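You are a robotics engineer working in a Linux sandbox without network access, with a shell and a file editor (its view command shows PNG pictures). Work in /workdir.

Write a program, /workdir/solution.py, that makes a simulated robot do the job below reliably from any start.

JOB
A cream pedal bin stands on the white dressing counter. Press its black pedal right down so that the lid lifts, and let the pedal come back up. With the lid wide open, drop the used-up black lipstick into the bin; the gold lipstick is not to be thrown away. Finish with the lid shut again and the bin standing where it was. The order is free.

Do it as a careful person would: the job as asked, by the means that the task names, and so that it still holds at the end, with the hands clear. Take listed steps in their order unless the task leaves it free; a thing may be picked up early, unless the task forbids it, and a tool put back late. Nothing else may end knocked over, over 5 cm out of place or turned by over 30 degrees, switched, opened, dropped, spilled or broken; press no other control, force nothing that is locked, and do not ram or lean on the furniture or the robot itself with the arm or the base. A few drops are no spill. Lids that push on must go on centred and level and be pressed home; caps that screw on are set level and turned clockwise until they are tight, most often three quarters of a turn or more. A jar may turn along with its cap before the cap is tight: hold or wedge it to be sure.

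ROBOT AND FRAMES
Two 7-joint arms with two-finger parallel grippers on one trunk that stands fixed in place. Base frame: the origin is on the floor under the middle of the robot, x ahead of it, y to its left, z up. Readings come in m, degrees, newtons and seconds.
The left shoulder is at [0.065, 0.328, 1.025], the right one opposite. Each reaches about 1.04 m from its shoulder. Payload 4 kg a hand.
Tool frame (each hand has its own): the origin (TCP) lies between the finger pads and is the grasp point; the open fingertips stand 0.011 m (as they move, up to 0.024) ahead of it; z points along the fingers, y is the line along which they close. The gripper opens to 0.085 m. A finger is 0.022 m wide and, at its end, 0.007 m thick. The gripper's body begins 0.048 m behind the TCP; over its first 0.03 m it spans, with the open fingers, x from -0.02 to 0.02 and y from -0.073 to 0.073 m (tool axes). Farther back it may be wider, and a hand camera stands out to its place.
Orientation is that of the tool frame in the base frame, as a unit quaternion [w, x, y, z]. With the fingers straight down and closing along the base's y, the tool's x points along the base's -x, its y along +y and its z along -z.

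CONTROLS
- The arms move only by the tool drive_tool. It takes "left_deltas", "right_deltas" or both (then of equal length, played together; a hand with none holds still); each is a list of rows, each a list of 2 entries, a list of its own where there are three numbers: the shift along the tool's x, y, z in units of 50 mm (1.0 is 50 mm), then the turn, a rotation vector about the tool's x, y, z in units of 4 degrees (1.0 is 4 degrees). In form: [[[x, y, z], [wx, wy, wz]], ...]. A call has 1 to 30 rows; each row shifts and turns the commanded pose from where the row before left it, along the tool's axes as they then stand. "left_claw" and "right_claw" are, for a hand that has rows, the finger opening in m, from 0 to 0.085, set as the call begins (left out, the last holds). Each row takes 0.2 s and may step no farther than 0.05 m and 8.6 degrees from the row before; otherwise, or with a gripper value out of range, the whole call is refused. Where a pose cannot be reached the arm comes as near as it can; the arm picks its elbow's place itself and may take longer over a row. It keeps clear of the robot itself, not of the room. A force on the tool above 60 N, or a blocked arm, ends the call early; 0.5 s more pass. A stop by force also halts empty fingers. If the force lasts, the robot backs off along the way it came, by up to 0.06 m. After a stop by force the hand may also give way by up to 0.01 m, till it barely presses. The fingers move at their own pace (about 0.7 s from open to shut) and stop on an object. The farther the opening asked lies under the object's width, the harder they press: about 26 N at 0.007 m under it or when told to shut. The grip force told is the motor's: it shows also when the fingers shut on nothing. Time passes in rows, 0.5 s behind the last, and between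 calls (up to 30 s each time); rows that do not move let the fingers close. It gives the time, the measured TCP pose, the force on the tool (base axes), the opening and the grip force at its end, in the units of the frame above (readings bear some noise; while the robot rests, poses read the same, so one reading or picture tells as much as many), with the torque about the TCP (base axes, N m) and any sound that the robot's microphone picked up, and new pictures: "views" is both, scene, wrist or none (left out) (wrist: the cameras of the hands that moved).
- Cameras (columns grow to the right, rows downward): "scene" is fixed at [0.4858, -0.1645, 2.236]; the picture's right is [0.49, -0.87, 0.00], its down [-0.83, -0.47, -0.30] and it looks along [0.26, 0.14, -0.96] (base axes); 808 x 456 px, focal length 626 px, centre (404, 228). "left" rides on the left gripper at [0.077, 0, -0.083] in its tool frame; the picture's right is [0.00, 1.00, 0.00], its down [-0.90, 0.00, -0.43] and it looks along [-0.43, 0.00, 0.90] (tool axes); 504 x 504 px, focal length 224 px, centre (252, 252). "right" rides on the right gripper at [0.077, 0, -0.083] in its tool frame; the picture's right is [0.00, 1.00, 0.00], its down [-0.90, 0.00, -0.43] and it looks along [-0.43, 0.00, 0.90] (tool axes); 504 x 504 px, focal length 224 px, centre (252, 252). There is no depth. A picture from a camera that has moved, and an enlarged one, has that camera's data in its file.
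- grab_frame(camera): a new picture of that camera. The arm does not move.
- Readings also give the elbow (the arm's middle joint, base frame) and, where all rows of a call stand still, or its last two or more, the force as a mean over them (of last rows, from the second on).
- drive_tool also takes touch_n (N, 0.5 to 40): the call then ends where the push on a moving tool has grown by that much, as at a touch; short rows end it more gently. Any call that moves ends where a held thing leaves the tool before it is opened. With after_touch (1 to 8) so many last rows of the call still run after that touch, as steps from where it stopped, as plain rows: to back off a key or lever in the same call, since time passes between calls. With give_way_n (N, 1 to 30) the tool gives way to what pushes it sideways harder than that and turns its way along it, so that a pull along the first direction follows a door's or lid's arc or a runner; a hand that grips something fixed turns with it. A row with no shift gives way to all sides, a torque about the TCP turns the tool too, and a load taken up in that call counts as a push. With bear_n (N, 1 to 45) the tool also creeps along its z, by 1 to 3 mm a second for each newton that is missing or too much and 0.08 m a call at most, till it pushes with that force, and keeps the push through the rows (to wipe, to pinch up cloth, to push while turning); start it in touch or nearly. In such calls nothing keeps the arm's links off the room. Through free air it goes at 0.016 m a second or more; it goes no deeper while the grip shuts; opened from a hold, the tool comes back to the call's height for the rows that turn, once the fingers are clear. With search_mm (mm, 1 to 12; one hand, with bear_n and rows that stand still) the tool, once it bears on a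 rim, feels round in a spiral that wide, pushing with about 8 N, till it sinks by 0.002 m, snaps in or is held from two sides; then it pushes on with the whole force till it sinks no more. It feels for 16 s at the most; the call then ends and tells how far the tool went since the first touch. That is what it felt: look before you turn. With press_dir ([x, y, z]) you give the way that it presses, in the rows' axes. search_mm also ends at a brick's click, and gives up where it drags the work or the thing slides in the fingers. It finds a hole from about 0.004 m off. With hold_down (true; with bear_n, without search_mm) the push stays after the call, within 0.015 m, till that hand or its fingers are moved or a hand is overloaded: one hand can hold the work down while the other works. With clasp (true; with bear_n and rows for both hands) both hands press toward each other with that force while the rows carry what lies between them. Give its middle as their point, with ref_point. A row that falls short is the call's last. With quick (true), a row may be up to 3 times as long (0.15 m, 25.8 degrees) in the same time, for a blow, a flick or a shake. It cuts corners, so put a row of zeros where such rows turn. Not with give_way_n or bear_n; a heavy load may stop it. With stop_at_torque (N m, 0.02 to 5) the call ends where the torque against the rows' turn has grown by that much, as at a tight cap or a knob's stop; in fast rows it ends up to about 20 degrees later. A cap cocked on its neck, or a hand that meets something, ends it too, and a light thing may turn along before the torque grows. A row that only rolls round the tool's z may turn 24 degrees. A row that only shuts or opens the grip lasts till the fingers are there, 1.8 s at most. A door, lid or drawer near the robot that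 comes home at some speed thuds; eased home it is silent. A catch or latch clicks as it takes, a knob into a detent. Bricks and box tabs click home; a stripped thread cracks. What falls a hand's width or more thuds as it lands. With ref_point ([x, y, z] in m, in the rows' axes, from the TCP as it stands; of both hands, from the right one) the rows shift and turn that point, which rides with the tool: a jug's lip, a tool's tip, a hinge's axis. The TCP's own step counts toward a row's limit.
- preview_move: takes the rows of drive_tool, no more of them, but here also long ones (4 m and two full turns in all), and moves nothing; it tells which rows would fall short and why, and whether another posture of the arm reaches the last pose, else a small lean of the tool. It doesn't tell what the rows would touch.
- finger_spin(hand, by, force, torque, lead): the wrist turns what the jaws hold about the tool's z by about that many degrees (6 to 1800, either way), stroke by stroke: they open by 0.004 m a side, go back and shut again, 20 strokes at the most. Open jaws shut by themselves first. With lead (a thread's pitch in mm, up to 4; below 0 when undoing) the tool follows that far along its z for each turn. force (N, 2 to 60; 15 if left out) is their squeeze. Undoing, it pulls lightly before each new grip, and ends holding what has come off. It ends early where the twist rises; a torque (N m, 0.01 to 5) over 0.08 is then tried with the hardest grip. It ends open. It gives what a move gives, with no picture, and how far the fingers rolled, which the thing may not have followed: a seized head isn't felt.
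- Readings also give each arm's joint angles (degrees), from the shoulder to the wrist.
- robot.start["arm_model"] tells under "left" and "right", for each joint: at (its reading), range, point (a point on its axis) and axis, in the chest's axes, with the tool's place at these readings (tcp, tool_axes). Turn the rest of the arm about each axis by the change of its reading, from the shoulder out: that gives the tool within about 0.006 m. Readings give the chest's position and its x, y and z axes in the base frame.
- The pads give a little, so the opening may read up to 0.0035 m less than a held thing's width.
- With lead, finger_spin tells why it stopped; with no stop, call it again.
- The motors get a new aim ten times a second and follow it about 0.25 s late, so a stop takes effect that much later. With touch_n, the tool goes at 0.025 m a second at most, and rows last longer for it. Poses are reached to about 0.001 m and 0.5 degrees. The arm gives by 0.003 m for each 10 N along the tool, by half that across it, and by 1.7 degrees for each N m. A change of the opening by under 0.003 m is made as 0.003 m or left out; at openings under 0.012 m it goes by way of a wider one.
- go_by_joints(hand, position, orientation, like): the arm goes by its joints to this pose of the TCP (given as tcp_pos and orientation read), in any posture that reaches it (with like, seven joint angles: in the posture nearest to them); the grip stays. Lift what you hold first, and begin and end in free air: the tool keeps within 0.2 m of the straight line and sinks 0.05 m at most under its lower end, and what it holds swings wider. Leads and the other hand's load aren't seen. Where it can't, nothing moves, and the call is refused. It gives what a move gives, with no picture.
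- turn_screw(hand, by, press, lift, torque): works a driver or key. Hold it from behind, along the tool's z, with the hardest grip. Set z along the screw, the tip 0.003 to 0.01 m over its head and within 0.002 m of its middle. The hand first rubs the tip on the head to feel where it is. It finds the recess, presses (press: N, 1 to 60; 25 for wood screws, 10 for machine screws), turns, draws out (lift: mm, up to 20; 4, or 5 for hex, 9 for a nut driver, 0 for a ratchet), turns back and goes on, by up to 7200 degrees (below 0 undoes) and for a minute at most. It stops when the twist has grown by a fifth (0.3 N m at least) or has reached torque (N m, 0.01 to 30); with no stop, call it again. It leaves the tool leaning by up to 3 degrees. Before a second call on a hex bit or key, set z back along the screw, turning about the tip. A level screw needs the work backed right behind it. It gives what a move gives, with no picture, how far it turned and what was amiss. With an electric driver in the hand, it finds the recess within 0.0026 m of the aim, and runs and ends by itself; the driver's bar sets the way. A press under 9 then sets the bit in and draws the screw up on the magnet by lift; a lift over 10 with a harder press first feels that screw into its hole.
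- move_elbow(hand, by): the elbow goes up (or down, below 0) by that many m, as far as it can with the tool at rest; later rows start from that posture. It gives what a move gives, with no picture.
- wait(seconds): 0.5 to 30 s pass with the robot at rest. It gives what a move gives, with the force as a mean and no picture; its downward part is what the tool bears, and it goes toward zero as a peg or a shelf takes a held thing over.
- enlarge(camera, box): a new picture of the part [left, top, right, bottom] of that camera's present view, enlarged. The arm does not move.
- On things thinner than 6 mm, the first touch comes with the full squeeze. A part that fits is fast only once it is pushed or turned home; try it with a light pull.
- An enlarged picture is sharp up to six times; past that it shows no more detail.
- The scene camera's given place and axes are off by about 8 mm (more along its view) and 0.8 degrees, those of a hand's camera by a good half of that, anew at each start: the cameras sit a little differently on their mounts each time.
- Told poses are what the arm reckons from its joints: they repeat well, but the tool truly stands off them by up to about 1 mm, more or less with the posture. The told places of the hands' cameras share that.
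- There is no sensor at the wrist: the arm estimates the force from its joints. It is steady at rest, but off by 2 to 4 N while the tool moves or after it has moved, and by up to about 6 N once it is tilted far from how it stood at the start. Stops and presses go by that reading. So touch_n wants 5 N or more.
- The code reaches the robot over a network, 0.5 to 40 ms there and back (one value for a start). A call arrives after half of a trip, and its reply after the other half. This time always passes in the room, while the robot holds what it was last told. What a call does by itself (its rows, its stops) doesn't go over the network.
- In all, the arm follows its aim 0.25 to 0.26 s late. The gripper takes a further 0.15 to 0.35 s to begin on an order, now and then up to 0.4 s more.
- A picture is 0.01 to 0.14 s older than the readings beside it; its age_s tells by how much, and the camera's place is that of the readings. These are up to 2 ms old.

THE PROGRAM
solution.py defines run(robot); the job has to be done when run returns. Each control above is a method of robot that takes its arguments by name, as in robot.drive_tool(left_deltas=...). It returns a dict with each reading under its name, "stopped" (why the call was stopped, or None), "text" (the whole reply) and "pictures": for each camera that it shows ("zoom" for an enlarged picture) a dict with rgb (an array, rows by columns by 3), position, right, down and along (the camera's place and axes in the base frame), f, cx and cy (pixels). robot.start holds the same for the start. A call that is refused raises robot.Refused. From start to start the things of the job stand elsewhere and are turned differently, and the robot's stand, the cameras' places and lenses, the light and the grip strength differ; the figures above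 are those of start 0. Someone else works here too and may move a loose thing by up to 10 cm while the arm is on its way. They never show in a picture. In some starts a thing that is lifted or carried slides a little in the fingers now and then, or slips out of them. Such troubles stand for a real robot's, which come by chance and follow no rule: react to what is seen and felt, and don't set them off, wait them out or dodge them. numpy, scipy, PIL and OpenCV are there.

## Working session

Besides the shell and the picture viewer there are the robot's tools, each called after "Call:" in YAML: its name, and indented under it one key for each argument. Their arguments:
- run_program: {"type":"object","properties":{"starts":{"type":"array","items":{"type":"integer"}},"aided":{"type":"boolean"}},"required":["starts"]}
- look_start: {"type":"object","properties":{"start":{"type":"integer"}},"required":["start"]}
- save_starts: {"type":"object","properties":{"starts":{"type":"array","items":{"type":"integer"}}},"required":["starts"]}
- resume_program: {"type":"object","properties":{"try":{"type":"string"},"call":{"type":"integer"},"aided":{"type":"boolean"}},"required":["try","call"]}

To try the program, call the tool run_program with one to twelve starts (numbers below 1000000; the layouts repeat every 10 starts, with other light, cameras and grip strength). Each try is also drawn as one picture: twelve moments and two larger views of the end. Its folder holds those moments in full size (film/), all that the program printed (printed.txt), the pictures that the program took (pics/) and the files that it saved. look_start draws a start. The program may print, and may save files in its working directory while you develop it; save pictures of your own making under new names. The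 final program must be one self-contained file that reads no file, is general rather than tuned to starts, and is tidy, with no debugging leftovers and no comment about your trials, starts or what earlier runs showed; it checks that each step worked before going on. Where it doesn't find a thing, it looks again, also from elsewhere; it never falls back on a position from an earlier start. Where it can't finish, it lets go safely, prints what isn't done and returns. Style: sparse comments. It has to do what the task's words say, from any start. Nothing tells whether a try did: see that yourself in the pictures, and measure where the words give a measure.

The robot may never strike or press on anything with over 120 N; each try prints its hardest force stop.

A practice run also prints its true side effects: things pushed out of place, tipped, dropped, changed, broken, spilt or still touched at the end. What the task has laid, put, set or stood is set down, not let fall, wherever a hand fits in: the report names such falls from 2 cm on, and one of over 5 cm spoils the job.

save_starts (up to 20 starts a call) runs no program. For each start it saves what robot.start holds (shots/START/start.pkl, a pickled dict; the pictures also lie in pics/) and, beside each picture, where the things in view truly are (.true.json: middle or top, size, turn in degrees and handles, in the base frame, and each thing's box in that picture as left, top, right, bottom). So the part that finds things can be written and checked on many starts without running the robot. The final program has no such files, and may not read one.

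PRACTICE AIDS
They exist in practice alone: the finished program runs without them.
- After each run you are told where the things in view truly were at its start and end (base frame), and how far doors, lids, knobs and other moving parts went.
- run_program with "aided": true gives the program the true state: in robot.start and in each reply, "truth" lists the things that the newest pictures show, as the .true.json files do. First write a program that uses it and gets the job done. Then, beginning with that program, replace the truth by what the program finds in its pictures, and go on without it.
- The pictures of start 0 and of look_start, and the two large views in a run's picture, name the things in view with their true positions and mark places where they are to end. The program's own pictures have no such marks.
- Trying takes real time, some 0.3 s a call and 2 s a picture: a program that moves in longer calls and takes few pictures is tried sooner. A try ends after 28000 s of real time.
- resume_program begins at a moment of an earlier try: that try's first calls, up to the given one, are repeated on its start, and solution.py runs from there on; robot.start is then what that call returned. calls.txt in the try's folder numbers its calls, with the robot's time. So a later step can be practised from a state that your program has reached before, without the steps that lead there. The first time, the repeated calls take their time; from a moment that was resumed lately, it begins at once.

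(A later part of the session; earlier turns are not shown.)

```bash
cd /workdir; python - <<'E'
from PIL import Image
ims=[Image.open(f'runs/024_start52871/pics/{n}.png').convert('RGB') for n in ('065_left','067_left','070_left','072_left','075_left','077_left','083_left','091_left','094_left','096_left','104_left','114_left')]
M=Image.new('RGB',(4*504,3*504))
for k,i in enumerate(ims): M.paste(i,(k%4*504,k//4*504))
M.save('out/m52871.png')
E
cat src/b_see.py
```

```text
def circle(count):
    return np.linspace(0, 2 * np.pi, count, endpoint=False)


def grid(centre, reach, step, z=0.0):
    xs, ys = (np.arange(-half, half + step / 2, step) for half in np.broadcast_to(reach, 2))
    return np.stack(np.meshgrid(xs + centre[0], ys + centre[1], z), -1).reshape(-1, 3)


def silhouette_normals(X, tangent, light, eye):
    across = unit(np.cross(tangent, eye - X))
    return across * np.sign(np.sum(across * light, -1, keepdims=True))


class View:
    """A picture with its camera; hidden parts of it read as nan."""

    def __init__(self, picture, offset=0.0):
        self.eye = np.array(picture["position"]) + offset
        self.axes = np.array([picture[name] for name in ("right", "down", "along")], float)
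        self.f = f = picture["f"]
        self.matrix = np.array([[f, 0, picture["cx"] - 0.5], [0, f, picture["cy"] - 0.5], [0, 0, 1]]) @ self.axes
        self.rgb = np.asarray(picture["rgb"], np.float32)
        self.blank = np.zeros(self.rgb.shape[:2], np.float32)
        self.levels = {}

    def without(self, solids):
        """The same view with convex solids hidden, each given by points of its surface."""
        hidden = np.zeros(self.blank.shape, np.uint8)
        for points in solids:
            points = points[(points - self.eye) @ self.axes[2] > 0.002]
            if len(points) > 2:
                outline = np.clip(self.project(points), -20000, 20000).round().astype(np.int32)
                cv2.fillConvexPoly(hidden, cv2.convexHull(outline), 1)
        view = copy.copy(self)
        view.blank, view.levels = np.where(hidden, np.nan, self.blank).astype(np.float32), {}
        return view

    def project(self, X):
        local = (X - self.eye) @ self.matrix.T
        return np.where(local[..., 2:] > 1e-3, local[..., :2] / np.maximum(local[..., 2:], 1e-3), -1e4)

    def sample(self, image, X):
        uv = self.project(X).astype(np.float32)
        flat = np.resize(uv, (uv.size // 2048 + 1, 1024, 2))
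        values = cv2.remap(image, flat, None, cv2.INTER_LINEAR, borderValue=(np.nan,) * 3)
        return values.reshape(-1, *image.shape[2:])[:uv.size // 2].reshape(uv.shape[:-1] + image.shape[2:])

    def level(self, X, blur=0.6):
        """The strongest colour channel, which is low for black alone."""
        if blur not in self.levels:
            self.levels[blur] = cv2.GaussianBlur(self.rgb.max(2), (0, 0), blur) + self.blank
        return self.sample(self.levels[blur], X)

    def contrast(self, X, across, pixels):
        """How much lighter it is on the side of X that across points to."""
        step = across * pixels * ((X - self.eye) @ self.axes[2])[..., None] / self.f
        light, dark = self.level(X + step, 0.5 * pixels), self.level(X - step, 0.5 * pixels)
        return (light - dark) / (light + dark + 10)


def ball_solids(centres, radii):
    shell = np.array([heading(a) * np.cos(b) + UP * np.sin(b) for a in circle(12) for b in np.linspace(-1.3, 1.3, 5)])
    return centres[:, None] + 1.1 * radii[:, None, None] * shell


def bin_solids(pedal_bin, lid):
    c, s = (BIN_R + 0.005) * heading(circle(40)).T[:2]
    pedal = [pedal_bin.point(front, side, z) for front in (0.11, 0.18) for side in (-0.05, 0.05) for z in (0.82, 0.848)]
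    tab = [pedal_bin.lid_point(lid, along, side, 0.002) for along in (0.24, 0.275) for side in (-0.042, 0.042)]
    cover = [pedal_bin.lid_point(lid, BIN_R + k * c, k * s, above) for k, above in ((1, 0.0), (0.7, DOME))]
    return [np.vstack([pedal_bin.point(c, s, z) for z in (TOP, RIM)]), np.array(pedal), np.vstack(cover + tab)]


def mount_error(view, p, R, opening):
    """How far the hand's camera sits off its told place, in the tool frame, as its open pads show."""
    w, rows = opening / 2, []
    for way in (-1, 1):
        rows += [[(0.011, way * (w + y), 0.009), (0, 1, 0), (0, 0, 1)] for y in (0.001, 0.003, 0.005)]
        rows += [[(x, way * w, 0.009), (1, 0, 0), (0, -way, 0)] for x in np.linspace(-0.006, 0.008, 4)]
        rows += [[(-0.011, way * w, z), (0, 0, 1), (0, -way, 0)] for z in np.linspace(-0.02, 0.004, 6)]
        rows += [[(0.011, way * (w + 0.007), z), (0, 0, 1), (0, way, 0)] for z in (0.003, 0.005, 0.007)]
    X, tangent, light = np.moveaxis(np.array(rows) @ R.T, 1, 0)
    across = silhouette_normals(X + p, tangent, light, view.eye)
    error = np.zeros(3)
    for spread, pixels in ((0.004, 4), (0.002, 2), (0.0007, 1.2), (0.0003, 1.2)):
        errors = error + rng.normal(0, spread, (1500, 3))
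        scores = np.minimum(view.contrast(X + p - errors[:, None] @ R.T, across, pixels), 0.3).mean(1)
        error = errors[np.argmax(scores)]
    return error * (scores.max() > 0.12)


def ring_edges(radius, z, way):
    """Rows of point, tangent and the way to the light side for a round edge of the bin, in its own frame."""
    out = heading(circle(36))
    return np.stack([out * radius + UP * z, np.cross(UP, out), way * (out - UP)], 1)


def plate_edges(root, tip, half, z):
    """The same for a dark plate that stands out at the bin's front."""
    rows = [[(tip, side, z), (0, 1, 0), (1, 0, 0)] for side in np.linspace(0.008 - half, half - 0.008, 7)]
    return np.array(rows + [[(front, way * half, z), (1, 0, 0), (0, way, 0)]
                            for front in np.linspace(root, tip - 0.008, 4) for way in (-1, 1)])


RING_EDGES = np.vstack([ring_edges(0.124, 0.802, 1), ring_edges(0.121, 0.82, -1),
                        ring_edges(0.122, 1.136, 1), ring_edges(0.124, 1.148, -1)])
PEDAL_EDGES = plate_edges(0.135, 0.176, 0.046, 0.84)
FRONT_EDGES = np.vstack([PEDAL_EDGES, plate_edges(0.127, 0.144, 0.037, 1.151)])
BIN_EDGES = np.vstack([RING_EDGES, FRONT_EDGES])


def behind_bin(X, eye, centre):
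    """Whether the bin's body stands between the points and the eye."""
    ray, start = eye - X, X[..., :2] - centre[..., :2]
    last = np.clip((RIM + 0.006 - X[..., 2]) / np.maximum(ray[..., 2], 1e-6), 0, 1)
    share = np.clip(-np.sum(start * ray[..., :2], -1) / np.sum(ray[..., :2] ** 2, -1), 0, last)
    return np.linalg.norm(start + share[..., None] * ray[..., :2], axis=-1) < 0.1205


def edge_contrasts(views, edges, poses, pixels):
    """Contrast at each edge in each view, for rows of x, y and yaw of the bin."""
    front = heading(poses[:, 2])
    frames = np.stack([front, np.cross(UP, front), np.broadcast_to(UP, front.shape)], 1)
    centres = (poses * (1, 1, 0))[:, None]
    X, tangent, light = (edges[:, k] @ frames for k in range(3))
    X += centres
    return np.hstack([np.where(behind_bin(X, view.eye, centres), np.nan,
                               view.contrast(X, silhouette_normals(X, tangent, light, view.eye), pixels))
                      for view in views])


def share_shown(views, pedal_bin, edges):
    found = edge_contrasts(views, edges, pedal_bin.pose[None], 1.5)[0]
    return np.sum(found > 0.04) / (np.sum(np.isfinite(found)) + 10)


def fit_bin(views, centre, reach):
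    """The shut bin that best fits the views within reach of centre."""
    def best(poses, edges, pixels, cap):
        parts = np.array_split(poses, 1 + len(poses) // 1000)
        scores = [np.nansum(np.clip(edge_contrasts(views, edges, part, pixels), -cap, cap), 1) for part in parts]
        return poses[np.argmax(np.concatenate(scores))]

    pose = best(grid(centre, reach, 0.006), RING_EDGES, 2.5, 0.1)
    pose = best(grid(pose, 0.009, 0.0015), RING_EDGES, 1.2, 0.3)
    pose = best(pose + np.outer(circle(240), UP), FRONT_EDGES, 2.5, 0.4)
    for spread in (0.003, 0.0015, 0.0007):
        pose = best(np.vstack([pose, pose + rng.normal(0, spread, (150, 3)) * (1, 1, 7)]), BIN_EDGES, 1.2, 1)
    return Bin(*pose)


def dark_mouth(views, centres):
    """For each place of the bin, the share of its mouth that shows black; nan where too little of it is seen."""
    disc = grid((0, 0), 0.1, 0.01, RIM)
    spots = centres[..., None, :] + disc[np.hypot(disc[:, 0], disc[:, 1]) < 0.1]
    levels = np.concatenate([view.level(spots) / np.percentile(view.rgb.max(2), 80) for view in views], -1)
    seen = np.isfinite(levels).sum(-1)
    return np.sum(levels < 0.42, -1) / np.where(seen > 0.3 * spots.shape[-2], seen, np.nan)


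def find_lid(view):
    """Middle of the smooth, light disc of the lid's size in a view from above, and how clearly it shows."""
    spots = grid((0.7, 0.0), (0.45, 0.85), 0.005, RIM)
    spots = spots[np.hypot(spots[:, 0], spots[:, 1]) < 1.2]
    out = heading(circle(48))
    rim = np.array([view.contrast(spots + BIN_R * way, -way, 2.5) for way in out])
    inside = np.array([view.contrast(spots + r * way, -way, 2.5) for way in out[::4] for r in (0.04, 0.07, 0.1)])
    score = np.nansum(np.clip(rim / 0.06, -1, 1), 0) / 48 - np.nansum(np.minimum(np.abs(inside) / 0.15, 1), 0) / 36
    return spots[np.argmax(score)], score.max()


def find_counter(views, centre):
    """Inward direction and offset of the long edge between counter and floor in front of the bin."""
    inward = heading(np.radians(np.arange(-75, 75.1, 0.5)))[:, None, None]
    before = np.arange(0.06, 0.4, 0.003)[:, None, None]
    X = centre + UP * TOP - before * inward + np.linspace(-0.9, 0.9, 90)[:, None] * np.cross(UP, inward)
    score = 0
    for view in views:
        white = np.log(cv2.GaussianBlur(view.rgb.min(2), (0, 0), 1) + 10) + view.blank
        a, b, c, d = (view.sample(white, X + inward * off) for off in (0.025, 0.005, -0.005, -0.025))
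        step = np.clip((np.minimum(a, b) - np.maximum(c, d)) / 0.15, 0, 1)
        score = score + np.nansum(step * ~behind_bin(X, view.eye, centre), -1)
    i, j = np.unravel_index(np.argmax(score), score.shape)
    return inward[i, 0, 0], inward[i, 0, 0] @ centre - before[j, 0, 0]


def stick_outline(views, whites, poses, lying, pixels):
    """For rows of x, y and yaw of the lipstick: the contrasts round its outline, and its brightness but for glints."""
    centres = (poses * (1, 1, 0) + Stick(0, 0, 0.0, lying).centre)[:, None]
    axis = heading(poses[:, 2:]) if lying else np.broadcast_to(UP, centres.shape)
    around = np.radians([0] * 4 + [180] * 4 + [45, 90, 135, -45, -90, -135])[:, None]
    along = np.array([-0.7, -0.25, 0.25, 0.7] * 2 + [0.97] * 3 + [-0.97] * 3)[:, None] * STICK_LEN / 2
    edges, cores = [], []
    for view, white in zip(views, whites):
        ray = unit(view.eye - centres)
        across = unit(np.cross(axis, ray))
        ahead = np.cross(ray, across)
        flat = unit(ahead - axis * np.sum(ahead * axis, -1, keepdims=True))
        rim = along * axis + 0.92 * STICK_R * (np.cos(around) * across + np.sin(around) * flat)
        edges.append(view.contrast(centres + rim, np.cos(around) * across + np.sin(around) * ahead, pixels))
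        spine = centres + 0.8 * along * axis
        cores.append(np.min([view.level(spine + k * STICK_R * across) for k in (-0.45, 0, 0.45)], 0) / white)
    return np.hstack(edges), np.hstack(cores)


def find_sticks(views, room, centre, reach, lying, earlier=None):
    """Black cylinders of the lipstick's size with their scores (1 at best), but for any that an earlier view shows."""
    def on_counter(spots):
        return spots[(room.over(spots) > 0) & (room.over(spots) < DEPTH)]

    def white(view):
        return np.nanpercentile(np.append(view.level(on_counter(grid(centre, max(reach, 0.25), 0.01, TOP))), 170), 60)

    def scores(poses, pixels):
        edge, core = stick_outline(views, whites, poses, lying, pixels)
        votes = np.clip(np.minimum(edge - 0.1, 0.6 - core) / 0.12, -1, 1)
        return np.nansum(votes, 1) / np.maximum(np.isfinite(votes).sum(1), 0.7 * votes.shape[1])

    views = [view.without(bin_solids(room.bin, room.lids[-1])) for view in views]
    whites = [white(view) for view in views]
    spots = on_counter(grid(centre, reach, 0.003, Stick(0, 0, 0.0, lying).centre[2]))
    levels = np.array([view.level(spots) for view in views]) / np.array(whites)[:, None]
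    dark = (levels < 0.55).any(0) & ~(levels > 0.75).any(0)
    if earlier:
        dark &= ~(earlier.level(spots) < 0.55 * white(earlier))
    poses = spots[dark] * (1, 1, 0)
    if lying:
        poses = (poses[:, None] + np.outer(circle(12) / 2, UP)).reshape(-1, 3)
    found, rough = [], scores(poses, 2.0) if len(poses) else []
    while len(poses) and len(found) < 5:
        pose = poses[np.argmax(rough)]
        for spread, pixels in ((0.002, 2.5), (0.001, 1.5), (0.0004, 1.5)):
            near = np.vstack([pose, pose + rng.normal(0, spread, (100, 3)) * (1, 1, 50)])
            pose = near[np.argmax(np.nansum(stick_outline(views, whites, near, lying, pixels)[0], 1))]
        stick = Stick(*pose, lying)
        spine = stick.centre + np.linspace(-0.025, 0.025, 6)[:, None] * stick.axis
        red, _, blue = np.nansum([view.sample(view.rgb + view.blank[..., None], spine) for view in views], (0, 1))
        found.append((scores(pose[None], 1.5)[0] if blue > 0.57 * red else 0.0, stick))
        log('   cand',lying,pose.round(3),'%.2f b/r %.2f'%(found[-1][0],blue/max(red,1))) if found[-1][0]>0.35 or blue<=0.5*red else 0 #DEV
        rest = (apart(poses, pose) > 0.04) & (rough < rough.max())
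        poses, rough = poses[rest], rough[rest]
    return found


def raised_points(views, room):
    """Points of things that stand on the counter, from matching neighbouring views height by height."""
    logs = [100 * np.log(view.rgb + 20) for view in views]
    details = [cv2.GaussianBlur(image, (0, 0), 0.7) - cv2.GaussianBlur(image, (0, 0), 3) + view.blank[..., None]
               for view, image in zip(views, logs)]
    found = []
    for view, detail in zip(views, details):
        height, to_ray = view.eye[2] - TOP, np.linalg.inv(view.matrix)
        drops = 1 / np.linspace(1 / (height + 0.03), 1 / max(height - 0.28, 0.15), 64)
        costs = np.zeros((len(drops),) + view.blank.shape, np.float32)
        for other, image in zip(views, details):
            for cost, drop in zip(costs, drops if other is not view else ()):
                H = other.matrix @ (drop * np.eye(3) - np.outer(view.eye - other.eye, UP)) @ to_ray
                seen = cv2.warpPerspective(image, H, cost.shape[::-1], flags=cv2.INTER_LINEAR | cv2.WARP_INVERSE_MAP,
                                           borderValue=(np.nan,) * 3)
                cost += cv2.blur(np.fmin(cv2.transform(np.abs(seen - detail), np.ones((1, 3))), 90), (5, 5))
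        rows, columns = np.nonzero(np.abs(detail).sum(2) > 4)
        costs = costs[:, rows, columns]
        best = costs.argmin(0)
        rival = np.where(np.abs(np.arange(len(drops))[:, None] - best) > 4, costs, np.inf).min(0)
        rays = np.stack([columns, rows, np.ones_like(rows)], 1) @ to_ray.T
        rays *= (drops[best] / np.maximum(-rays[:, 2], 1e-3))[:, None]
        sure = (costs.min(0) < 0.62 * rival - 2.5) & (best < len(drops) - 1) & (np.linalg.norm(rays, axis=1) < 0.75)
        found.append(view.eye + rays[sure])
    X = np.vstack([X[cKDTree(np.vstack(found[:k] + found[k + 1:])).query_ball_point(X, 0.007, return_length=True) >= 8]
                   for k, X in enumerate(found)])
    return X[(X[:, 2] > TOP + 0.015) & (room.over(X) > 0) & (room.over(X) < DEPTH) & (room.bin.body_distance(X) > 0.015)
             & (room.bin.pedal_distance(X) > 0.014) & (room.bin.lid_distance(X, room.lids[-1]) > 0.03)]
```

View /workdir/out/m52871.png

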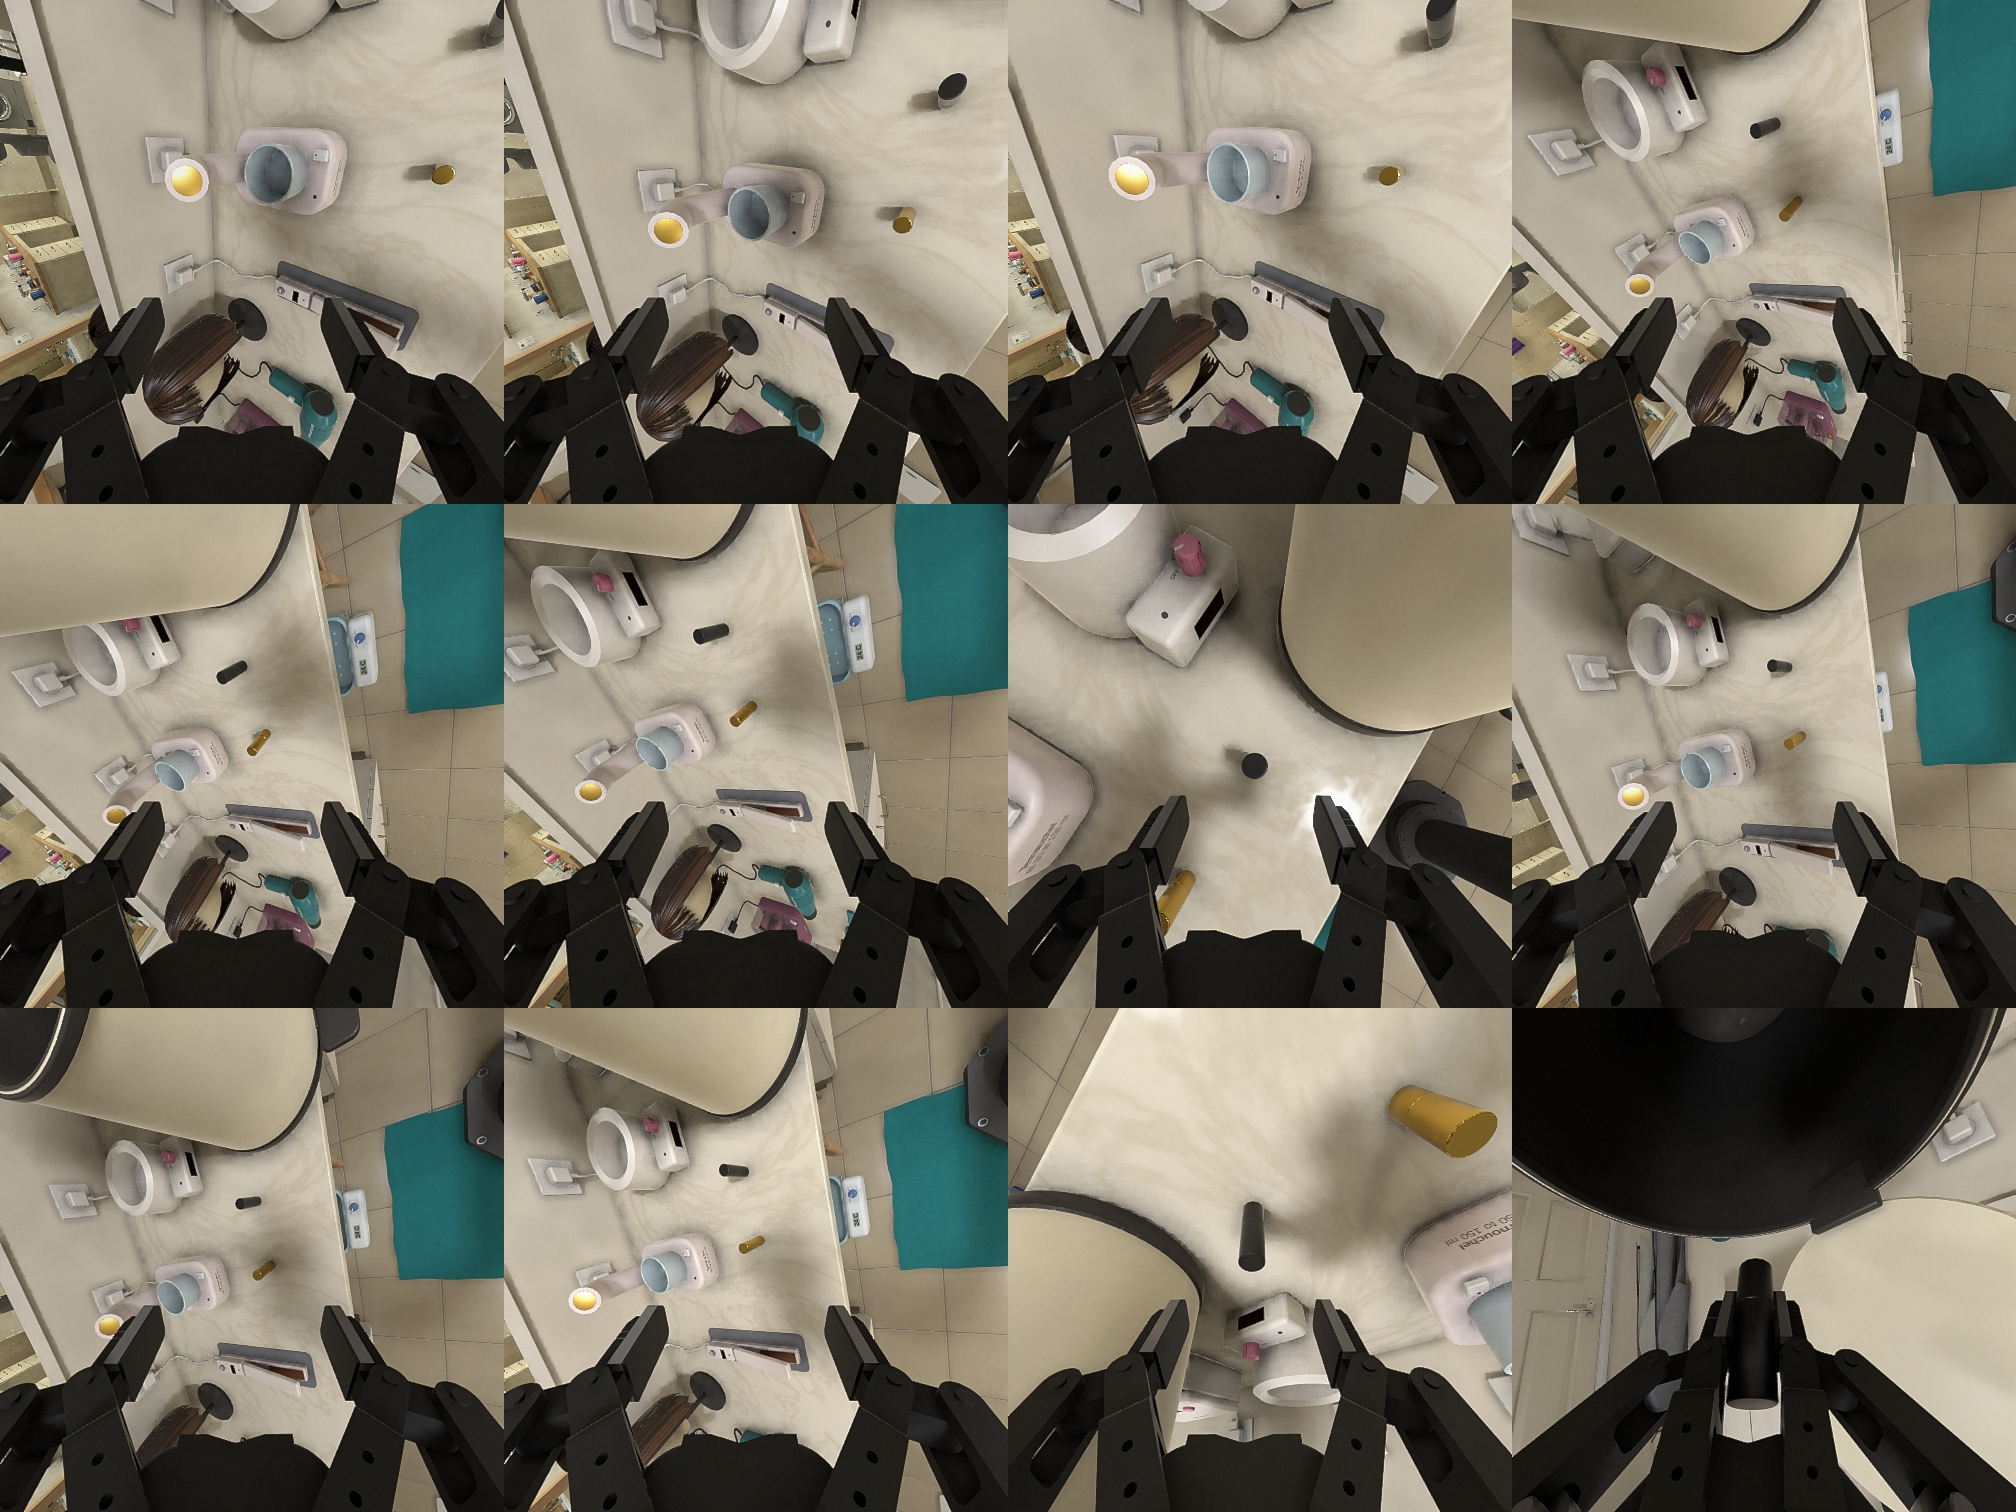

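```bash
cd /workdir; cat src/a_geo.py | sed -n 80,400p; cat src/dev_log.py; cat runs/024_start52871/pics/083_left.json; cat t30.py | head -60
```

```text
    balls = [(0, s * (w + 0.004), z, 0.0125) for z in (tip, tip - 0.02) for s in (-1, 1)]
    balls += [(0, s * y, z, 0.019) for y, z in (near, (near + far) / 2, far) for s in (-1, 1)]
    balls += [(0, s * 0.018, -0.075, 0.028) for s in (-1, 1)]
    balls += [(0.066, y, -0.149, 0.024) for y in (-0.028, 0, 0.028)]
    balls += [(0.08, 0, -0.096, 0.024), (0.052, 0, -0.11, 0.016), (-0.04, 0, -0.1, 0.026)]
    balls += [(0, 0, z, 0.042) for z in (-0.12, -0.16, -0.2, -0.24)]
    return np.array(balls + [(0, 0, -0.275, 0.052), (0, 0, -0.31, 0.062)] + [(0, 0, 0, 0.045)] * loaded)


class Arm:
    def __init__(self, model, chest, axes):
        self.at = np.radians(model["at"])
        self.low, self.high = np.radians(model["range"]).T
        self.points = np.array(model["point"]) @ axes + chest
        self.axes = unit(np.array(model["axis"]) @ axes)
        self.tcp = np.array(model["tcp"]) @ axes + chest
        self.frame = Rotation.from_matrix((np.array(model["tool_axes"]) @ axes).T).as_matrix()
        self.shoulder = self.points[1]
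        self.cross = np.cross(np.eye(3), self.axes[:, None, :])
        self.cross2 = self.cross @ self.cross
        self.shunned = []

    def forward(self, q):
        """Tool places and frames, joint points and joint axes for rows of joint angles."""
        turn = (q - self.at)[:, :, None, None]
        R, shift = np.tile(np.eye(3), (len(q), 1, 1)), np.zeros((len(q), 3))
        points, axes = np.zeros((2, len(q), 7, 3))
        for i in range(7):
            points[:, i], axes[:, i] = R @ self.points[i] + shift, R @ self.axes[i]
            R = R @ (np.eye(3) + np.sin(turn[:, i]) * self.cross[i] + (1 - np.cos(turn[:, i])) * self.cross2[i])
            shift = points[:, i] - R @ self.points[i]
        return R @ self.tcp + shift, R @ self.frame, points, axes

    def inverse(self, p, R, q, rounds):
        """Joint angles near q that reach the poses, and what is left of the error."""
        for _ in range(rounds):
            p0, R0, points, axes = self.forward(q)
            twist = Rotation.from_matrix(R @ R0.transpose(0, 2, 1)).as_rotvec()
            error = np.hstack([p - p0, 0.3 * twist])
            Jt = np.concatenate([np.cross(axes, p0[:, None] - points), 0.3 * axes], 2)
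            step = (Jt @ np.linalg.solve(Jt.transpose(0, 2, 1) @ Jt + 1e-4 * np.eye(6), error[..., None]))[..., 0]
            step /= np.maximum(1, np.abs(step).max(1, keepdims=True) / 0.5)
            q = np.clip(q + step, self.low + 0.1, self.high - 0.1)
        return q, np.linalg.norm(error, axis=1)

    def balls(self, q, hand):
        """Centres and radii of the hand's balls, followed by those of forearm and upper arm."""
        p, R, points, _ = self.forward(q)
        centres = [p[:, None] + hand[:, :3] @ R.transpose(0, 2, 1),
                   line(points[:, 5], points[:, 3], 5), line(points[:, 3], points[:, 1], 5)]
        radii = [0.052, 0.046, 0.05, 0.062, 0.075, 0.062, 0.055, 0.055, 0.062, 0.075]
        return np.concatenate(centres, 1), np.concatenate([hand[:, 3], radii])

    def awkwardness(self, q):
        """Cost of postures with the elbow swung far down, which the arm won't take, or like one that has failed."""
        points = self.forward(q)[2] - self.shoulder
        axis = unit(points[:, 5])
        cosine = np.sum(unit(np.cross(axis, points[:, 3])) * unit(np.cross(axis, UP)), 1)
        cost = 6 * np.maximum(0, np.arccos(np.clip(cosine, -1, 1)) - 0.95)
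        return cost + sum(10 * np.maximum(0, 1 - np.linalg.norm(q - bad, axis=1)) for bad in self.shunned)


class Bin:
    def __init__(self, x, y, yaw):
        self.pose = np.array([x, y, yaw])
        self.centre = np.array([x, y, 0.0])
        self.front = heading(yaw)
        self.side = np.cross(UP, self.front)
        self.axes = np.array([self.front, self.side, UP])
        self.pedal = self.point(PEDAL_MID, 0, PEDAL_TOP)

    def point(self, front, side, z):
        return self.centre + np.stack(np.broadcast_arrays(front, side, z), -1) @ self.axes

    def lid_point(self, angle, along, side, above):
        """Point of the lid, measured from its hinge and from its underside."""
        c, s = np.cos(np.radians(angle)), np.sin(np.radians(angle))
        return self.point(along * c - above * s - BIN_R, side, RIM + along * s + above * c)

    def local(self, X):
        return np.moveaxis((X - self.centre) @ self.axes.T, -1, 0)

    def body_distance(self, X):
        a, b, z = self.local(X)
        radius = np.hypot(a, b)
        wall = outside(np.abs(radius - BIN_R + 0.005) - 0.005, z - RIM)
        return np.minimum(wall, outside(radius - BIN_R, z - RIM + 0.15))

    def pedal_distance(self, X):
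        a, b, z = self.local(X)
        return outside(np.abs(a - PEDAL_MID) - 0.025, np.abs(b) - 0.046, z - PEDAL_TOP)

    def lid_distance(self, X, angle):
        a, b, z = self.local(X)
        c, s = np.cos(np.radians(angle)), np.sin(np.radians(angle))
        along, above = (a + BIN_R) * c + (z - RIM) * s, (z - RIM) * c - (a + BIN_R) * s
        radius = np.hypot(along - BIN_R, b)
        dome = DOME * np.sqrt(1 - 0.9 * np.minimum(radius / BIN_R, 1) ** 2)
        tab = outside(np.abs(along - 0.25) - 0.018, np.abs(b) - 0.037, np.abs(above) - 0.004)
        return np.minimum(tab, outside(radius - BIN_R, np.maximum(above - dome, -above)))


class Stick:
    """The lipstick: standing, or lying with its axis toward yaw."""

    def __init__(self, x, y, yaw, lying):
        self.yaw, self.lying = yaw, lying
        self.centre = np.array([x, y, TOP + (STICK_R if lying else STICK_LEN / 2)])
        self.axis = heading(yaw) if lying else UP

    def distance(self, X):
        along = (X - self.centre) @ self.axis
        radius = np.linalg.norm(X - self.centre - along[..., None] * self.axis, axis=-1)
        return outside(radius - STICK_R, np.abs(along) - STICK_LEN / 2)


class Room:
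    """What the arms have to keep clear of."""

    def __init__(self, pedal_bin, inward, edge, doubt=0.0):
        self.bin, self.inward, self.edge, self.doubt = pedal_bin, inward, edge, doubt
        self.lids = SHUT
        self.stick = None
        self.set_clutter(np.zeros((0, 3)))

    def set_clutter(self, points):
        self.points = np.unique(np.round(points / 0.006), axis=0) * 0.006
        filled = np.vstack([self.points - UP * down for down in np.arange(0, 0.3, 0.018)])
        self.clutter = cKDTree(filled[filled[:, 2] > TOP])

    def over(self, X):
        """How far behind the counter's front edge."""
        return X @ self.inward - self.edge

    def gap(self, C, r, lids, low=False, aim=None):
        """Least gap of the balls; unless low, all the space that things on the counter could fill is avoided."""
        over, z = self.over(C), C[..., 2]
        parts = [self.bin.body_distance(C)] + [self.bin.lid_distance(C, angle) for angle in lids]
        wall, cupboard = DEPTH - over, outside(CUPBOARD_FRONT - over, CUPBOARD_BOTTOM - z)
        mast, stand = np.hypot(C[..., 0] + 0.02, C[..., 1]) - 0.06, outside(C[..., 0] - 0.2, z - 0.76)
        gaps = [np.minimum.reduce(parts) - self.doubt, wall, cupboard, mast, stand]
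        if not low:
            return (np.minimum.reduce(gaps + [outside(-over, z - 0.93 - 0.45 * np.maximum(over, 0))]) - r).min(-1)
        if aim != "pedal":
            gaps.append(self.bin.pedal_distance(C))
        if aim != "stick" and self.stick:
            gaps.append(self.stick.distance(C))
        near, clutter = z < 1.15, np.full(z.shape, np.inf)
        clutter[near] = self.clutter.query(C[near], distance_upper_bound=0.11)[0]
        # The counter's height is known well, so it needs less of a margin.
        counter = 2 * (outside(-over, z - TOP) - r) + 0.005
        return np.minimum(np.minimum.reduce(gaps + [clutter]) - r, counter).min(-1)

import time as _time
_t0=_time.time(); _logf=open('log.txt','a')
def log(*a,state=None):
    extra=''
    if state is not None:
        known=('time','left_','right_','chest','left j','right j')
        extra=' t=%s '%state['time']+' | '.join(l for l in state['text'].split('\n') if not l.startswith(known))
    with np.printoptions(precision=3,suppress=True,linewidth=200): print('[%3d]'%(_time.time()-_t0),*a,extra,file=_logf,flush=True)
def dev_truth(job):
    if 'truth' in job.body.robot.start:
        o=job.body.robot.grab_frame(camera='scene')
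        print('   TRUTH',[(t['name'],t.get('now',t['centre'])) for t in o.get('truth',[]) if 'pedal' in t['name'] or t['name']=='lipstick'])
{"position": [0.7476, 0.1472, 1.0468], "right": [-0.8517, -0.5241, -0.0027], "down": [-0.5225, 0.8495, -0.0741], "along": [0.0411, -0.0617, -0.9973], "f": 223.9, "cx": 252.0, "cy": 252.0, "age_s": 0.023}exec(open('t24.py').read().split("if __name__")[0])
exec(open('new_path.py').read())
c,a,n,e,l=lay(9); room=Room(Bin(*c,a),n,e); body=Body(Rb(start(39))); pilot=Pilot(body); pilot.room=room
S={(s,k):f for s,k,f in scans()}
room.set_clutter(raised_points([hand_view(x) for x in S[9,0]],room))
body.state=dict(body.state); body.state['left_opening']=body.state['right_opening']=0.0
press=best_plan(room,'right',body.arms['right'],np.radians([135,-45,138,43,2,96,-17]),pressing(room),None,None)
ar=body.arms['right']; q0=np.radians([[135.,-45,138,43,2,96,-17]]); qe=ar.inverse(np.array([[0.742,-0.41,0.845]]),ar.forward(q0)[1],q0,20)[0][0]; other=body.balls('right',qe); arm=body.arms['left']; room.lids=(LID_LIFTED,)
now=arm.inverse(np.array([[0.2539,0.3363,1.1296]]),body.pose('left')[1][None],body.joints('left')[None],20)[0][0]
balls=hand_balls(0)
def clear(q):
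    C,r=arm.balls(q,balls); return np.minimum(room.gap(C,r,room.lids),robot_gap(arm,C,r,other))
for i in range(int(sys.argv[1])):
    p=best_plan(room,'left',arm,now,pushing_lid(room,LID_LIFTED,91),other,None)
    if not p: continue
    out='cost %.1f q %s gap %.3f'%(p.cost,np.degrees(p.q[0]).round(),clear(p.q[:1])[0])
    for f in (joint_path,new_path):
        t=time.time(); path=f(arm,now,p.q[0],[clear]); 
        out+=' | %s %.1fs'%(path and '%d len %.1f'%(len(path),np.linalg.norm(np.diff(path,axis=0),axis=1).sum()),time.time()-t)
    print(out,flush=True)
```

```bash
cd /workdir; cat src/c_plan.py
```

```text
class Paths:
    """Candidates for one action: straight tool paths that begin high over the counter.

    points is candidates x steps x 3, and lids holds the lid angles to avoid at each step.
    From step touch on, the first so many working balls may touch, and the hand may come up to its aim.
    """

    def __init__(self, points, R, opening, lids, bias, touch=np.inf, working=0, aim=None, loaded=False):
        self.points, self.R, self.opening, self.lids, self.bias = points, R, opening, lids, bias
        self.balls = hand_balls(opening, loaded)
        self.touch, self.working, self.aim = touch, working, aim

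    def gap(self, room, step, C, r):
        skip, aim = (self.working, self.aim) if step >= self.touch else (0, None)
        return room.gap(C[:, skip:], r[skip:], self.lids[step], bool(self.aim) and step > 0, aim)


Plan = namedtuple("Plan", "hand action u paths points R q cost")


def tightness(gaps):
    """Cost of the gaps along a path (steps x candidates)."""
    cost = 8 * np.maximum(0, 1 - gaps / 0.05) ** 2
    return 0.7 * cost.max(0) + 0.3 * cost.mean(0)


def robot_gap(arm, C, r, other):
    """Gap to the arm's own shoulder and foot, and to the other arm's balls."""
    own = np.array([arm.shoulder - UP * z for z in (0, 0.1, 0.2)])
    gap = (np.linalg.norm(C[:, :-8, None] - own, axis=-1) - r[:-8, None] - 0.08).min((1, 2))
    if other is not None:
        D, s = other
        squared = np.sum(C * C, -1)[..., None] + np.sum(D * D, -1) - 2 * C @ D.T
        gap = np.minimum(gap, (np.sqrt(np.maximum(squared, 0)) - r[:, None] - s - 0.02).min((1, 2)))
    return gap


def hand_costs(room, arm, paths):
    """First rating of the candidates, by the hand alone and the stretch of the arm."""
    stretch = np.linalg.norm(paths.points - 0.31 * paths.R[:, None, :, 2] - arm.shoulder, axis=-1)
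    far = stretch.max(1)
    cost = paths.bias + 25 * np.maximum(0, far - 0.68) + 300 * np.maximum(0, far - 0.72)
    cost += 60 * np.maximum(0, 0.33 - stretch.min(1))
    index = np.argsort(np.maximum(far, 0.72), kind="stable")[:1500]
    offsets = paths.balls[:, :3] @ paths.R[index].transpose(0, 2, 1)
    gaps = np.array([paths.gap(room, k, paths.points[index, k, None] + offsets, paths.balls[:, 3])
                     for k in range(len(paths.lids))])
    rated = np.full(len(cost), np.inf)
    rated[index] = cost[index] + tightness(gaps)
    return rated


def arm_costs(room, arm, paths, q, other):
    """Follows each candidate with the whole arm from the posture nearest to q; those that fail cost over 100."""
    track, gaps, miss = [], [], 0
    for k in range(len(paths.lids)):
        q, error = arm.inverse(paths.points[:, k], paths.R, q, 4 if k else 18)
        C, r = arm.balls(q, paths.balls)
        gaps.append(np.minimum(paths.gap(room, k, C, r), robot_gap(arm, C, r, other)))
        track.append(q)
        miss = np.maximum(miss, error)
    track, gaps = np.stack(track, 1), np.array(gaps)
    slack = np.minimum(track - arm.low, arm.high - track)
    jerk = np.abs(np.diff(track, axis=1)).max((1, 2), initial=0)
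    cost = (paths.bias + tightness(gaps) + 12 * np.maximum(0, 0.3 - slack.min((1, 2)))
            + 4 * np.maximum(0, 0.65 - slack[..., 3].min(1)) + 10 * np.maximum(0, jerk - 0.3))
    workable = (miss < 0.002) & (gaps.min(0) > 0.006) & (gaps[0] > 0.015)
    arm.last_gaps = gaps.min(0) #DEV
    return cost + 100 * ~workable + 500 * miss, track


def best_plan(room, hand, arm, now, action, other, known):
    """Searches an action's parameters u and the arm's posture q; gives None where nothing works.

    The action is a function of azimuth, roll and further parameters, with the ranges of those.
    A known plan for the same action takes part in the search.
    """
    build, ranges = action
    low, high = np.array([(0, 2 * np.pi)] * 2 + ranges, float).T

    def vary(u, spread):
        u = u + rng.normal(0, spread, u.shape) * (high - low) * np.r_[0.5, 1, np.full(len(ranges), 2)]
        u[:, 2:] = np.clip(u[:, 2:], low[2:], high[2:])
        return u

    u = rng.uniform(low, high, (12000, len(low)))
    for spread in (0.08, 0.05, None):
        u = u[np.argsort(hand_costs(room, arm, build(*u.T)) + rng.uniform(0, 1.5, len(u)))[:120]]
        if spread:
            u = np.vstack([u, vary(np.repeat(u, 8, 0), spread)])
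    u = np.repeat(u, 7, 0)
    q = now + rng.normal(size=(len(u), 7)) * rng.uniform(0.1, 1.5, (len(u), 1))
    if known:
        u[0], q[0] = known.u, known.q[HOVER]
    for spread in (0.06, 0.04, 0.02, None):
        cost, track = arm_costs(room, arm, build(*u.T), np.clip(q, arm.low + 0.3, arm.high - 0.3), other)
        cost += 0.35 * np.linalg.norm(track[:, 0] - now, axis=1) + arm.awkwardness(track[:, 0])
        best = np.argsort(cost)[:40]
        u, track, cost = u[best], track[best], cost[best]
        if spread:
            u = np.vstack([u, vary(np.repeat(u, 7, 0), spread)])
            q = np.vstack([track[:, 0], np.repeat(track[:, 0], 7, 0) + rng.normal(0, 0.2, (280, 7))])
    paths = build(*u[:1].T)
    log('   plan',build.__qualname__.split('.')[0],hand,'cost %.1f bias %.1f awk %.1f gap %.3f tilt %.0f'%(cost[0],paths.bias[0],arm.awkwardness(track[:1,0])[0],arm.last_gaps[best[0]],np.degrees(np.arccos(-paths.R[0,2,2])))) #DEV
    plan = Plan(hand, action, u[0], paths, paths.points[0], paths.R[0], track[0], cost[0])
    return plan if plan.cost < 100 else None


def joint_path(arm, start, goal, margins):
    """Corners of a short path in joint space that keeps all margins (functions of rows of angles), or None."""
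    ends, weights = np.array([start, goal]), np.array([1.5, 1.5, 1.2, 1.2, 0.8, 0.8, 0.3])
    at_ends, awkward = [margin(ends) for margin in margins], arm.awkwardness(ends).max() + 1

    def free_share(a, b):
        """How much of each straight way from a to b can be gone."""
        steps = 2 + int(np.abs(a - b).max() / 0.04)
        q = line(a, b, steps).reshape(-1, 7)
        ease = 0.06 * np.abs(q[:, None] - ends).max(-1) - 0.004
        kept = [margin(q) > np.minimum(0.04, (least + ease).min(1)) for margin, least in zip(margins, at_ends)]
        return np.cumprod(np.all(kept + [arm.awkwardness(q) < awkward], 0).reshape(-1, steps), 1).mean(1)

    def length(way):
        return np.linalg.norm(np.diff(way, axis=0) * weights, axis=-1).sum(0)

    def grow(tree, vias):
        """Adds a branch toward each via to a list of ways; gives for each via the way that gets there, if any."""
        stems = [tree[k] for k in cKDTree([way[-1] * weights for way in tree]).query(vias * weights)[1]]
        tips = np.array([stem[-1] for stem in stems])
        shares = free_share(tips, vias)
        tips += 0.8 * shares[:, None] * (vias - tips)
        tree += [stem + [tip] for stem, tip, share in zip(stems, tips, shares) if share > 0.15]
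        return [share == 1 and stem + [via] for stem, share, via in zip(stems, shares, vias)]

    def shortened(way):
        far = max(np.flatnonzero(free_share(way[0], np.array(way[1:])) == 1), default=0) + 1
        return way[:1] + (shortened(way[far:]) if far < len(way) - 1 else way[far:])

    if free_share(start, goal) == 1:
        return [start, goal]
    outward, inward = [[start]], [[goal]]
    for spread in np.linspace(0.25, 1.2, 25):
        vias = start + (goal - start) * rng.uniform(0, 1, (300, 1)) + rng.normal(0, spread, (300, 7))
        vias = np.clip(vias, arm.low + 0.25, arm.high - 0.25)
        vias = vias[free_share(vias, vias) == 1][:80]
        halves = zip(grow(outward, vias), grow(inward, vias)) if len(vias) else ()
        ways = [first + last[-2::-1] for first, last in halves if first and last]
        if ways:
            return shortened(min(ways, key=length))
    return None


def tool_frame(azimuth, tilt, roll):
    """The fingers lean from straight down toward azimuth; at roll 0 the camera is on the upper side."""
    z, x = leaning(azimuth, tilt), leaning(azimuth, tilt + np.pi / 2)
    x = x * np.cos(roll)[:, None] + np.cross(z, x) * np.sin(roll)[:, None]
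    return np.stack([x, np.cross(z, x), z], -1)


def path_through(hover, entry, work):
    """Steps from HOVER to ENTRY and on through the four points of the work, to END."""
    return np.concatenate([hover[:, None], line(hover, entry, ENTRY), work], 1)


def pressing(room):
    def build(azimuth, roll, tilt, side, dx, dy, rise):
        R = tool_frame(azimuth, tilt, roll)
        touch = room.bin.point(PEDAL_MID + 0.005, side, PEDAL_TOP + 0.014) - TIP * R[:, :, 2]
        entry = touch + UP * 0.06
        points = path_through(entry + np.stack([dx, dy, rise], -1), entry, line(entry, touch - UP * PEDAL_TRAVEL, 4))
        lids = [SHUT] * (END - 1) + [ANYWHERE] * 2
        return Paths(points, R, 0.0, lids, 30 * np.abs(side) + 2.5 * tilt ** 2, ENTRY, PADS, "pedal")
    return build, [(0, 1.2), (-0.02, 0.02), (-0.15, 0.15), (-0.15, 0.15), (0.1, 0.3)]


def pushing_lid(room, start, end):
    """The shut fingers come in beside the lid and follow its arc, so as to leave it at the end angle."""
    way, balls = np.sign(end - start), hand_balls(0)
    face = -0.013 if way > 0 else 0.035
    angles = np.linspace(start, end, 4)
    ahead = [(LID_WIDE + 10,) if way > 0 else np.linspace(a - 15, 0, 4) for a in angles]

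    def build(azimuth, roll, tilt, around, inset, stand_off, short, dx, dy, dz):
        R = tool_frame(azimuth, tilt, roll)
        along, side = BIN_R + (BIN_R - inset) * np.cos(around), (BIN_R - inset) * np.sin(around)
        entry = room.bin.lid_point(start, along, side, face - way * stand_off)
        hover = entry - unit(R[:, :, 2] + np.stack([dx, dy, dz], -1)) * 0.09
        stroke = np.stack([room.bin.lid_point(a, along, side, face - way * short) for a in angles], 1)
        points = path_through(hover, entry, stroke) - TIP * R[:, None, :, 2]
        fingers = points[:, END, None] + balls[:FINGERS, :3] @ R.transpose(0, 2, 1)
        contact = (room.bin.lid_distance(fingers, end) - balls[:FINGERS, 3]).min(1)
        bias = (8 * (0.23 - along) + 60 * np.maximum(0, 0.035 - inset) + 40 * short
                + 600 * np.maximum(0, (np.abs(contact) if way > 0 else contact) - 0.002))
        return Paths(points, R, 0.0, [(start,)] * (ENTRY + 1) + ahead, bias, ENTRY + 1, FINGERS)
    return build, [(0, 2.2), (-1.8, 1.8), (0.018, 0.045), (0.02, 0.06), (0, 0.02)] + [(-0.55, 0.55)] * 3


def grasping(room, opening):
    stick = room.stick

    def build(azimuth, roll, tilt, higher, dx, dy, rise):
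        skew = np.abs(np.sin(azimuth - stick.yaw)) * stick.lying
        R = tool_frame(azimuth, tilt, np.pi * np.round(roll / np.pi))
        target = stick.centre * (1, 1, 0) + UP * (TOP + 0.038 + higher[:, None])
        if stick.lying:
            target -= R[:, :, 2] * 0.014
            target[:, 2] = TOP + 0.003 + 0.024 * np.cos(tilt) + 0.011 * np.sin(tilt)
        entry = target + unit(0.4 * UP - R[:, :, 2]) * 0.1
        hover = entry + np.stack([dx, dy, rise], -1)
        bias = 0.9 * tilt + 40 * higher + 15 * skew ** 2 + 100 * (skew > 0.55) + 50 * (0.07 - opening)
        # It is carried over the counter and by the short way, not above the other things.
        bias += 20 * np.maximum(0, 0.12 - room.over(hover))
        bias += 10 * np.maximum(0, apart(hover, room.bin.centre) - apart(stick.centre, room.bin.centre))
        points = path_through(hover, entry, line(entry, target, 4))
        return Paths(points, R, opening, [room.lids] * (END + 1), bias, ENTRY, 0, "stick")
    return build, [(0, 1.4), (0, 0.022), (-0.15, 0.15), (-0.15, 0.15), (0.06, 0.3)]


def dropping(room):
    def build(azimuth, roll, tilt, front, side, height):
        target = room.bin.point(front, side, RIM + height)
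        hover = target + UP * np.maximum(0.01, 0.1 - height)[:, None]
        R = tool_frame(azimuth, tilt, roll)
        bias = 14 * height + 300 * (front ** 2 + side ** 2) + 100 * (np.hypot(front, side) > 0.075)
        bias += 30 * np.maximum(0, np.abs(R[:, 2, 1]) - 0.2)  # no finger under the lipstick
        points = np.stack([hover, (hover + target) / 2, target], 1)
        return Paths(points, R, DROP_OPENING, [WIDE] * 3, bias, loaded=True)
    return build, [(0, 1.7), (-0.06, 0.07), (-0.07, 0.07), (-0.02, 0.25)]


def looking(room, target, slant):
    """Three viewpoints side by side, about slant off the vertical, from which the bin does not hide the target."""
    def build(azimuth, roll, tilt, away):
        R = tool_frame(azimuth, tilt, roll)
        gaze = unit(R[:, :, 2] - 0.1 * R[:, :, 0])
        eye = target - gaze * away[:, None]
        corners = np.array([(-0.02, -0.035, 0), (0.04, 0, 0), (-0.02, 0.035, 0)]) - CAMERA
        rays = line(target, eye, 10)
        sight = np.minimum(room.bin.body_distance(rays), room.bin.lid_distance(rays, room.lids[-1]))
        hidden = np.maximum(0, 0.015 + 0.01 * np.arange(10) - sight).max(1)
        bias = (2.5 + 12 * slant) * (np.arccos(-gaze[:, 2]) - slant) ** 2 + 7 * np.abs(away - 0.45) + 200 * hidden
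        return Paths(eye[:, None] + corners @ R.transpose(0, 2, 1), R, 0.085, [room.lids] * 3, bias)
    return build, [(0, 1.1), (0.36, 0.7)]


def resting(room, arm):
    def build(azimuth, roll, tilt, x, y, z):
        points = arm.shoulder + np.stack([x, y * np.sign(arm.shoulder[1]), z], -1)
        bias = 20 * np.maximum(0, 0.5 - apart(points, room.bin.centre)) + 6 * np.maximum(0, room.over(points) + 0.05)
        return Paths(points[:, None], tool_frame(azimuth, tilt, roll), 0.085, [room.lids], bias)
    return build, [(0, 1.2), (0.05, 0.35), (-0.05, 0.3), (0.1, 0.4)]
```

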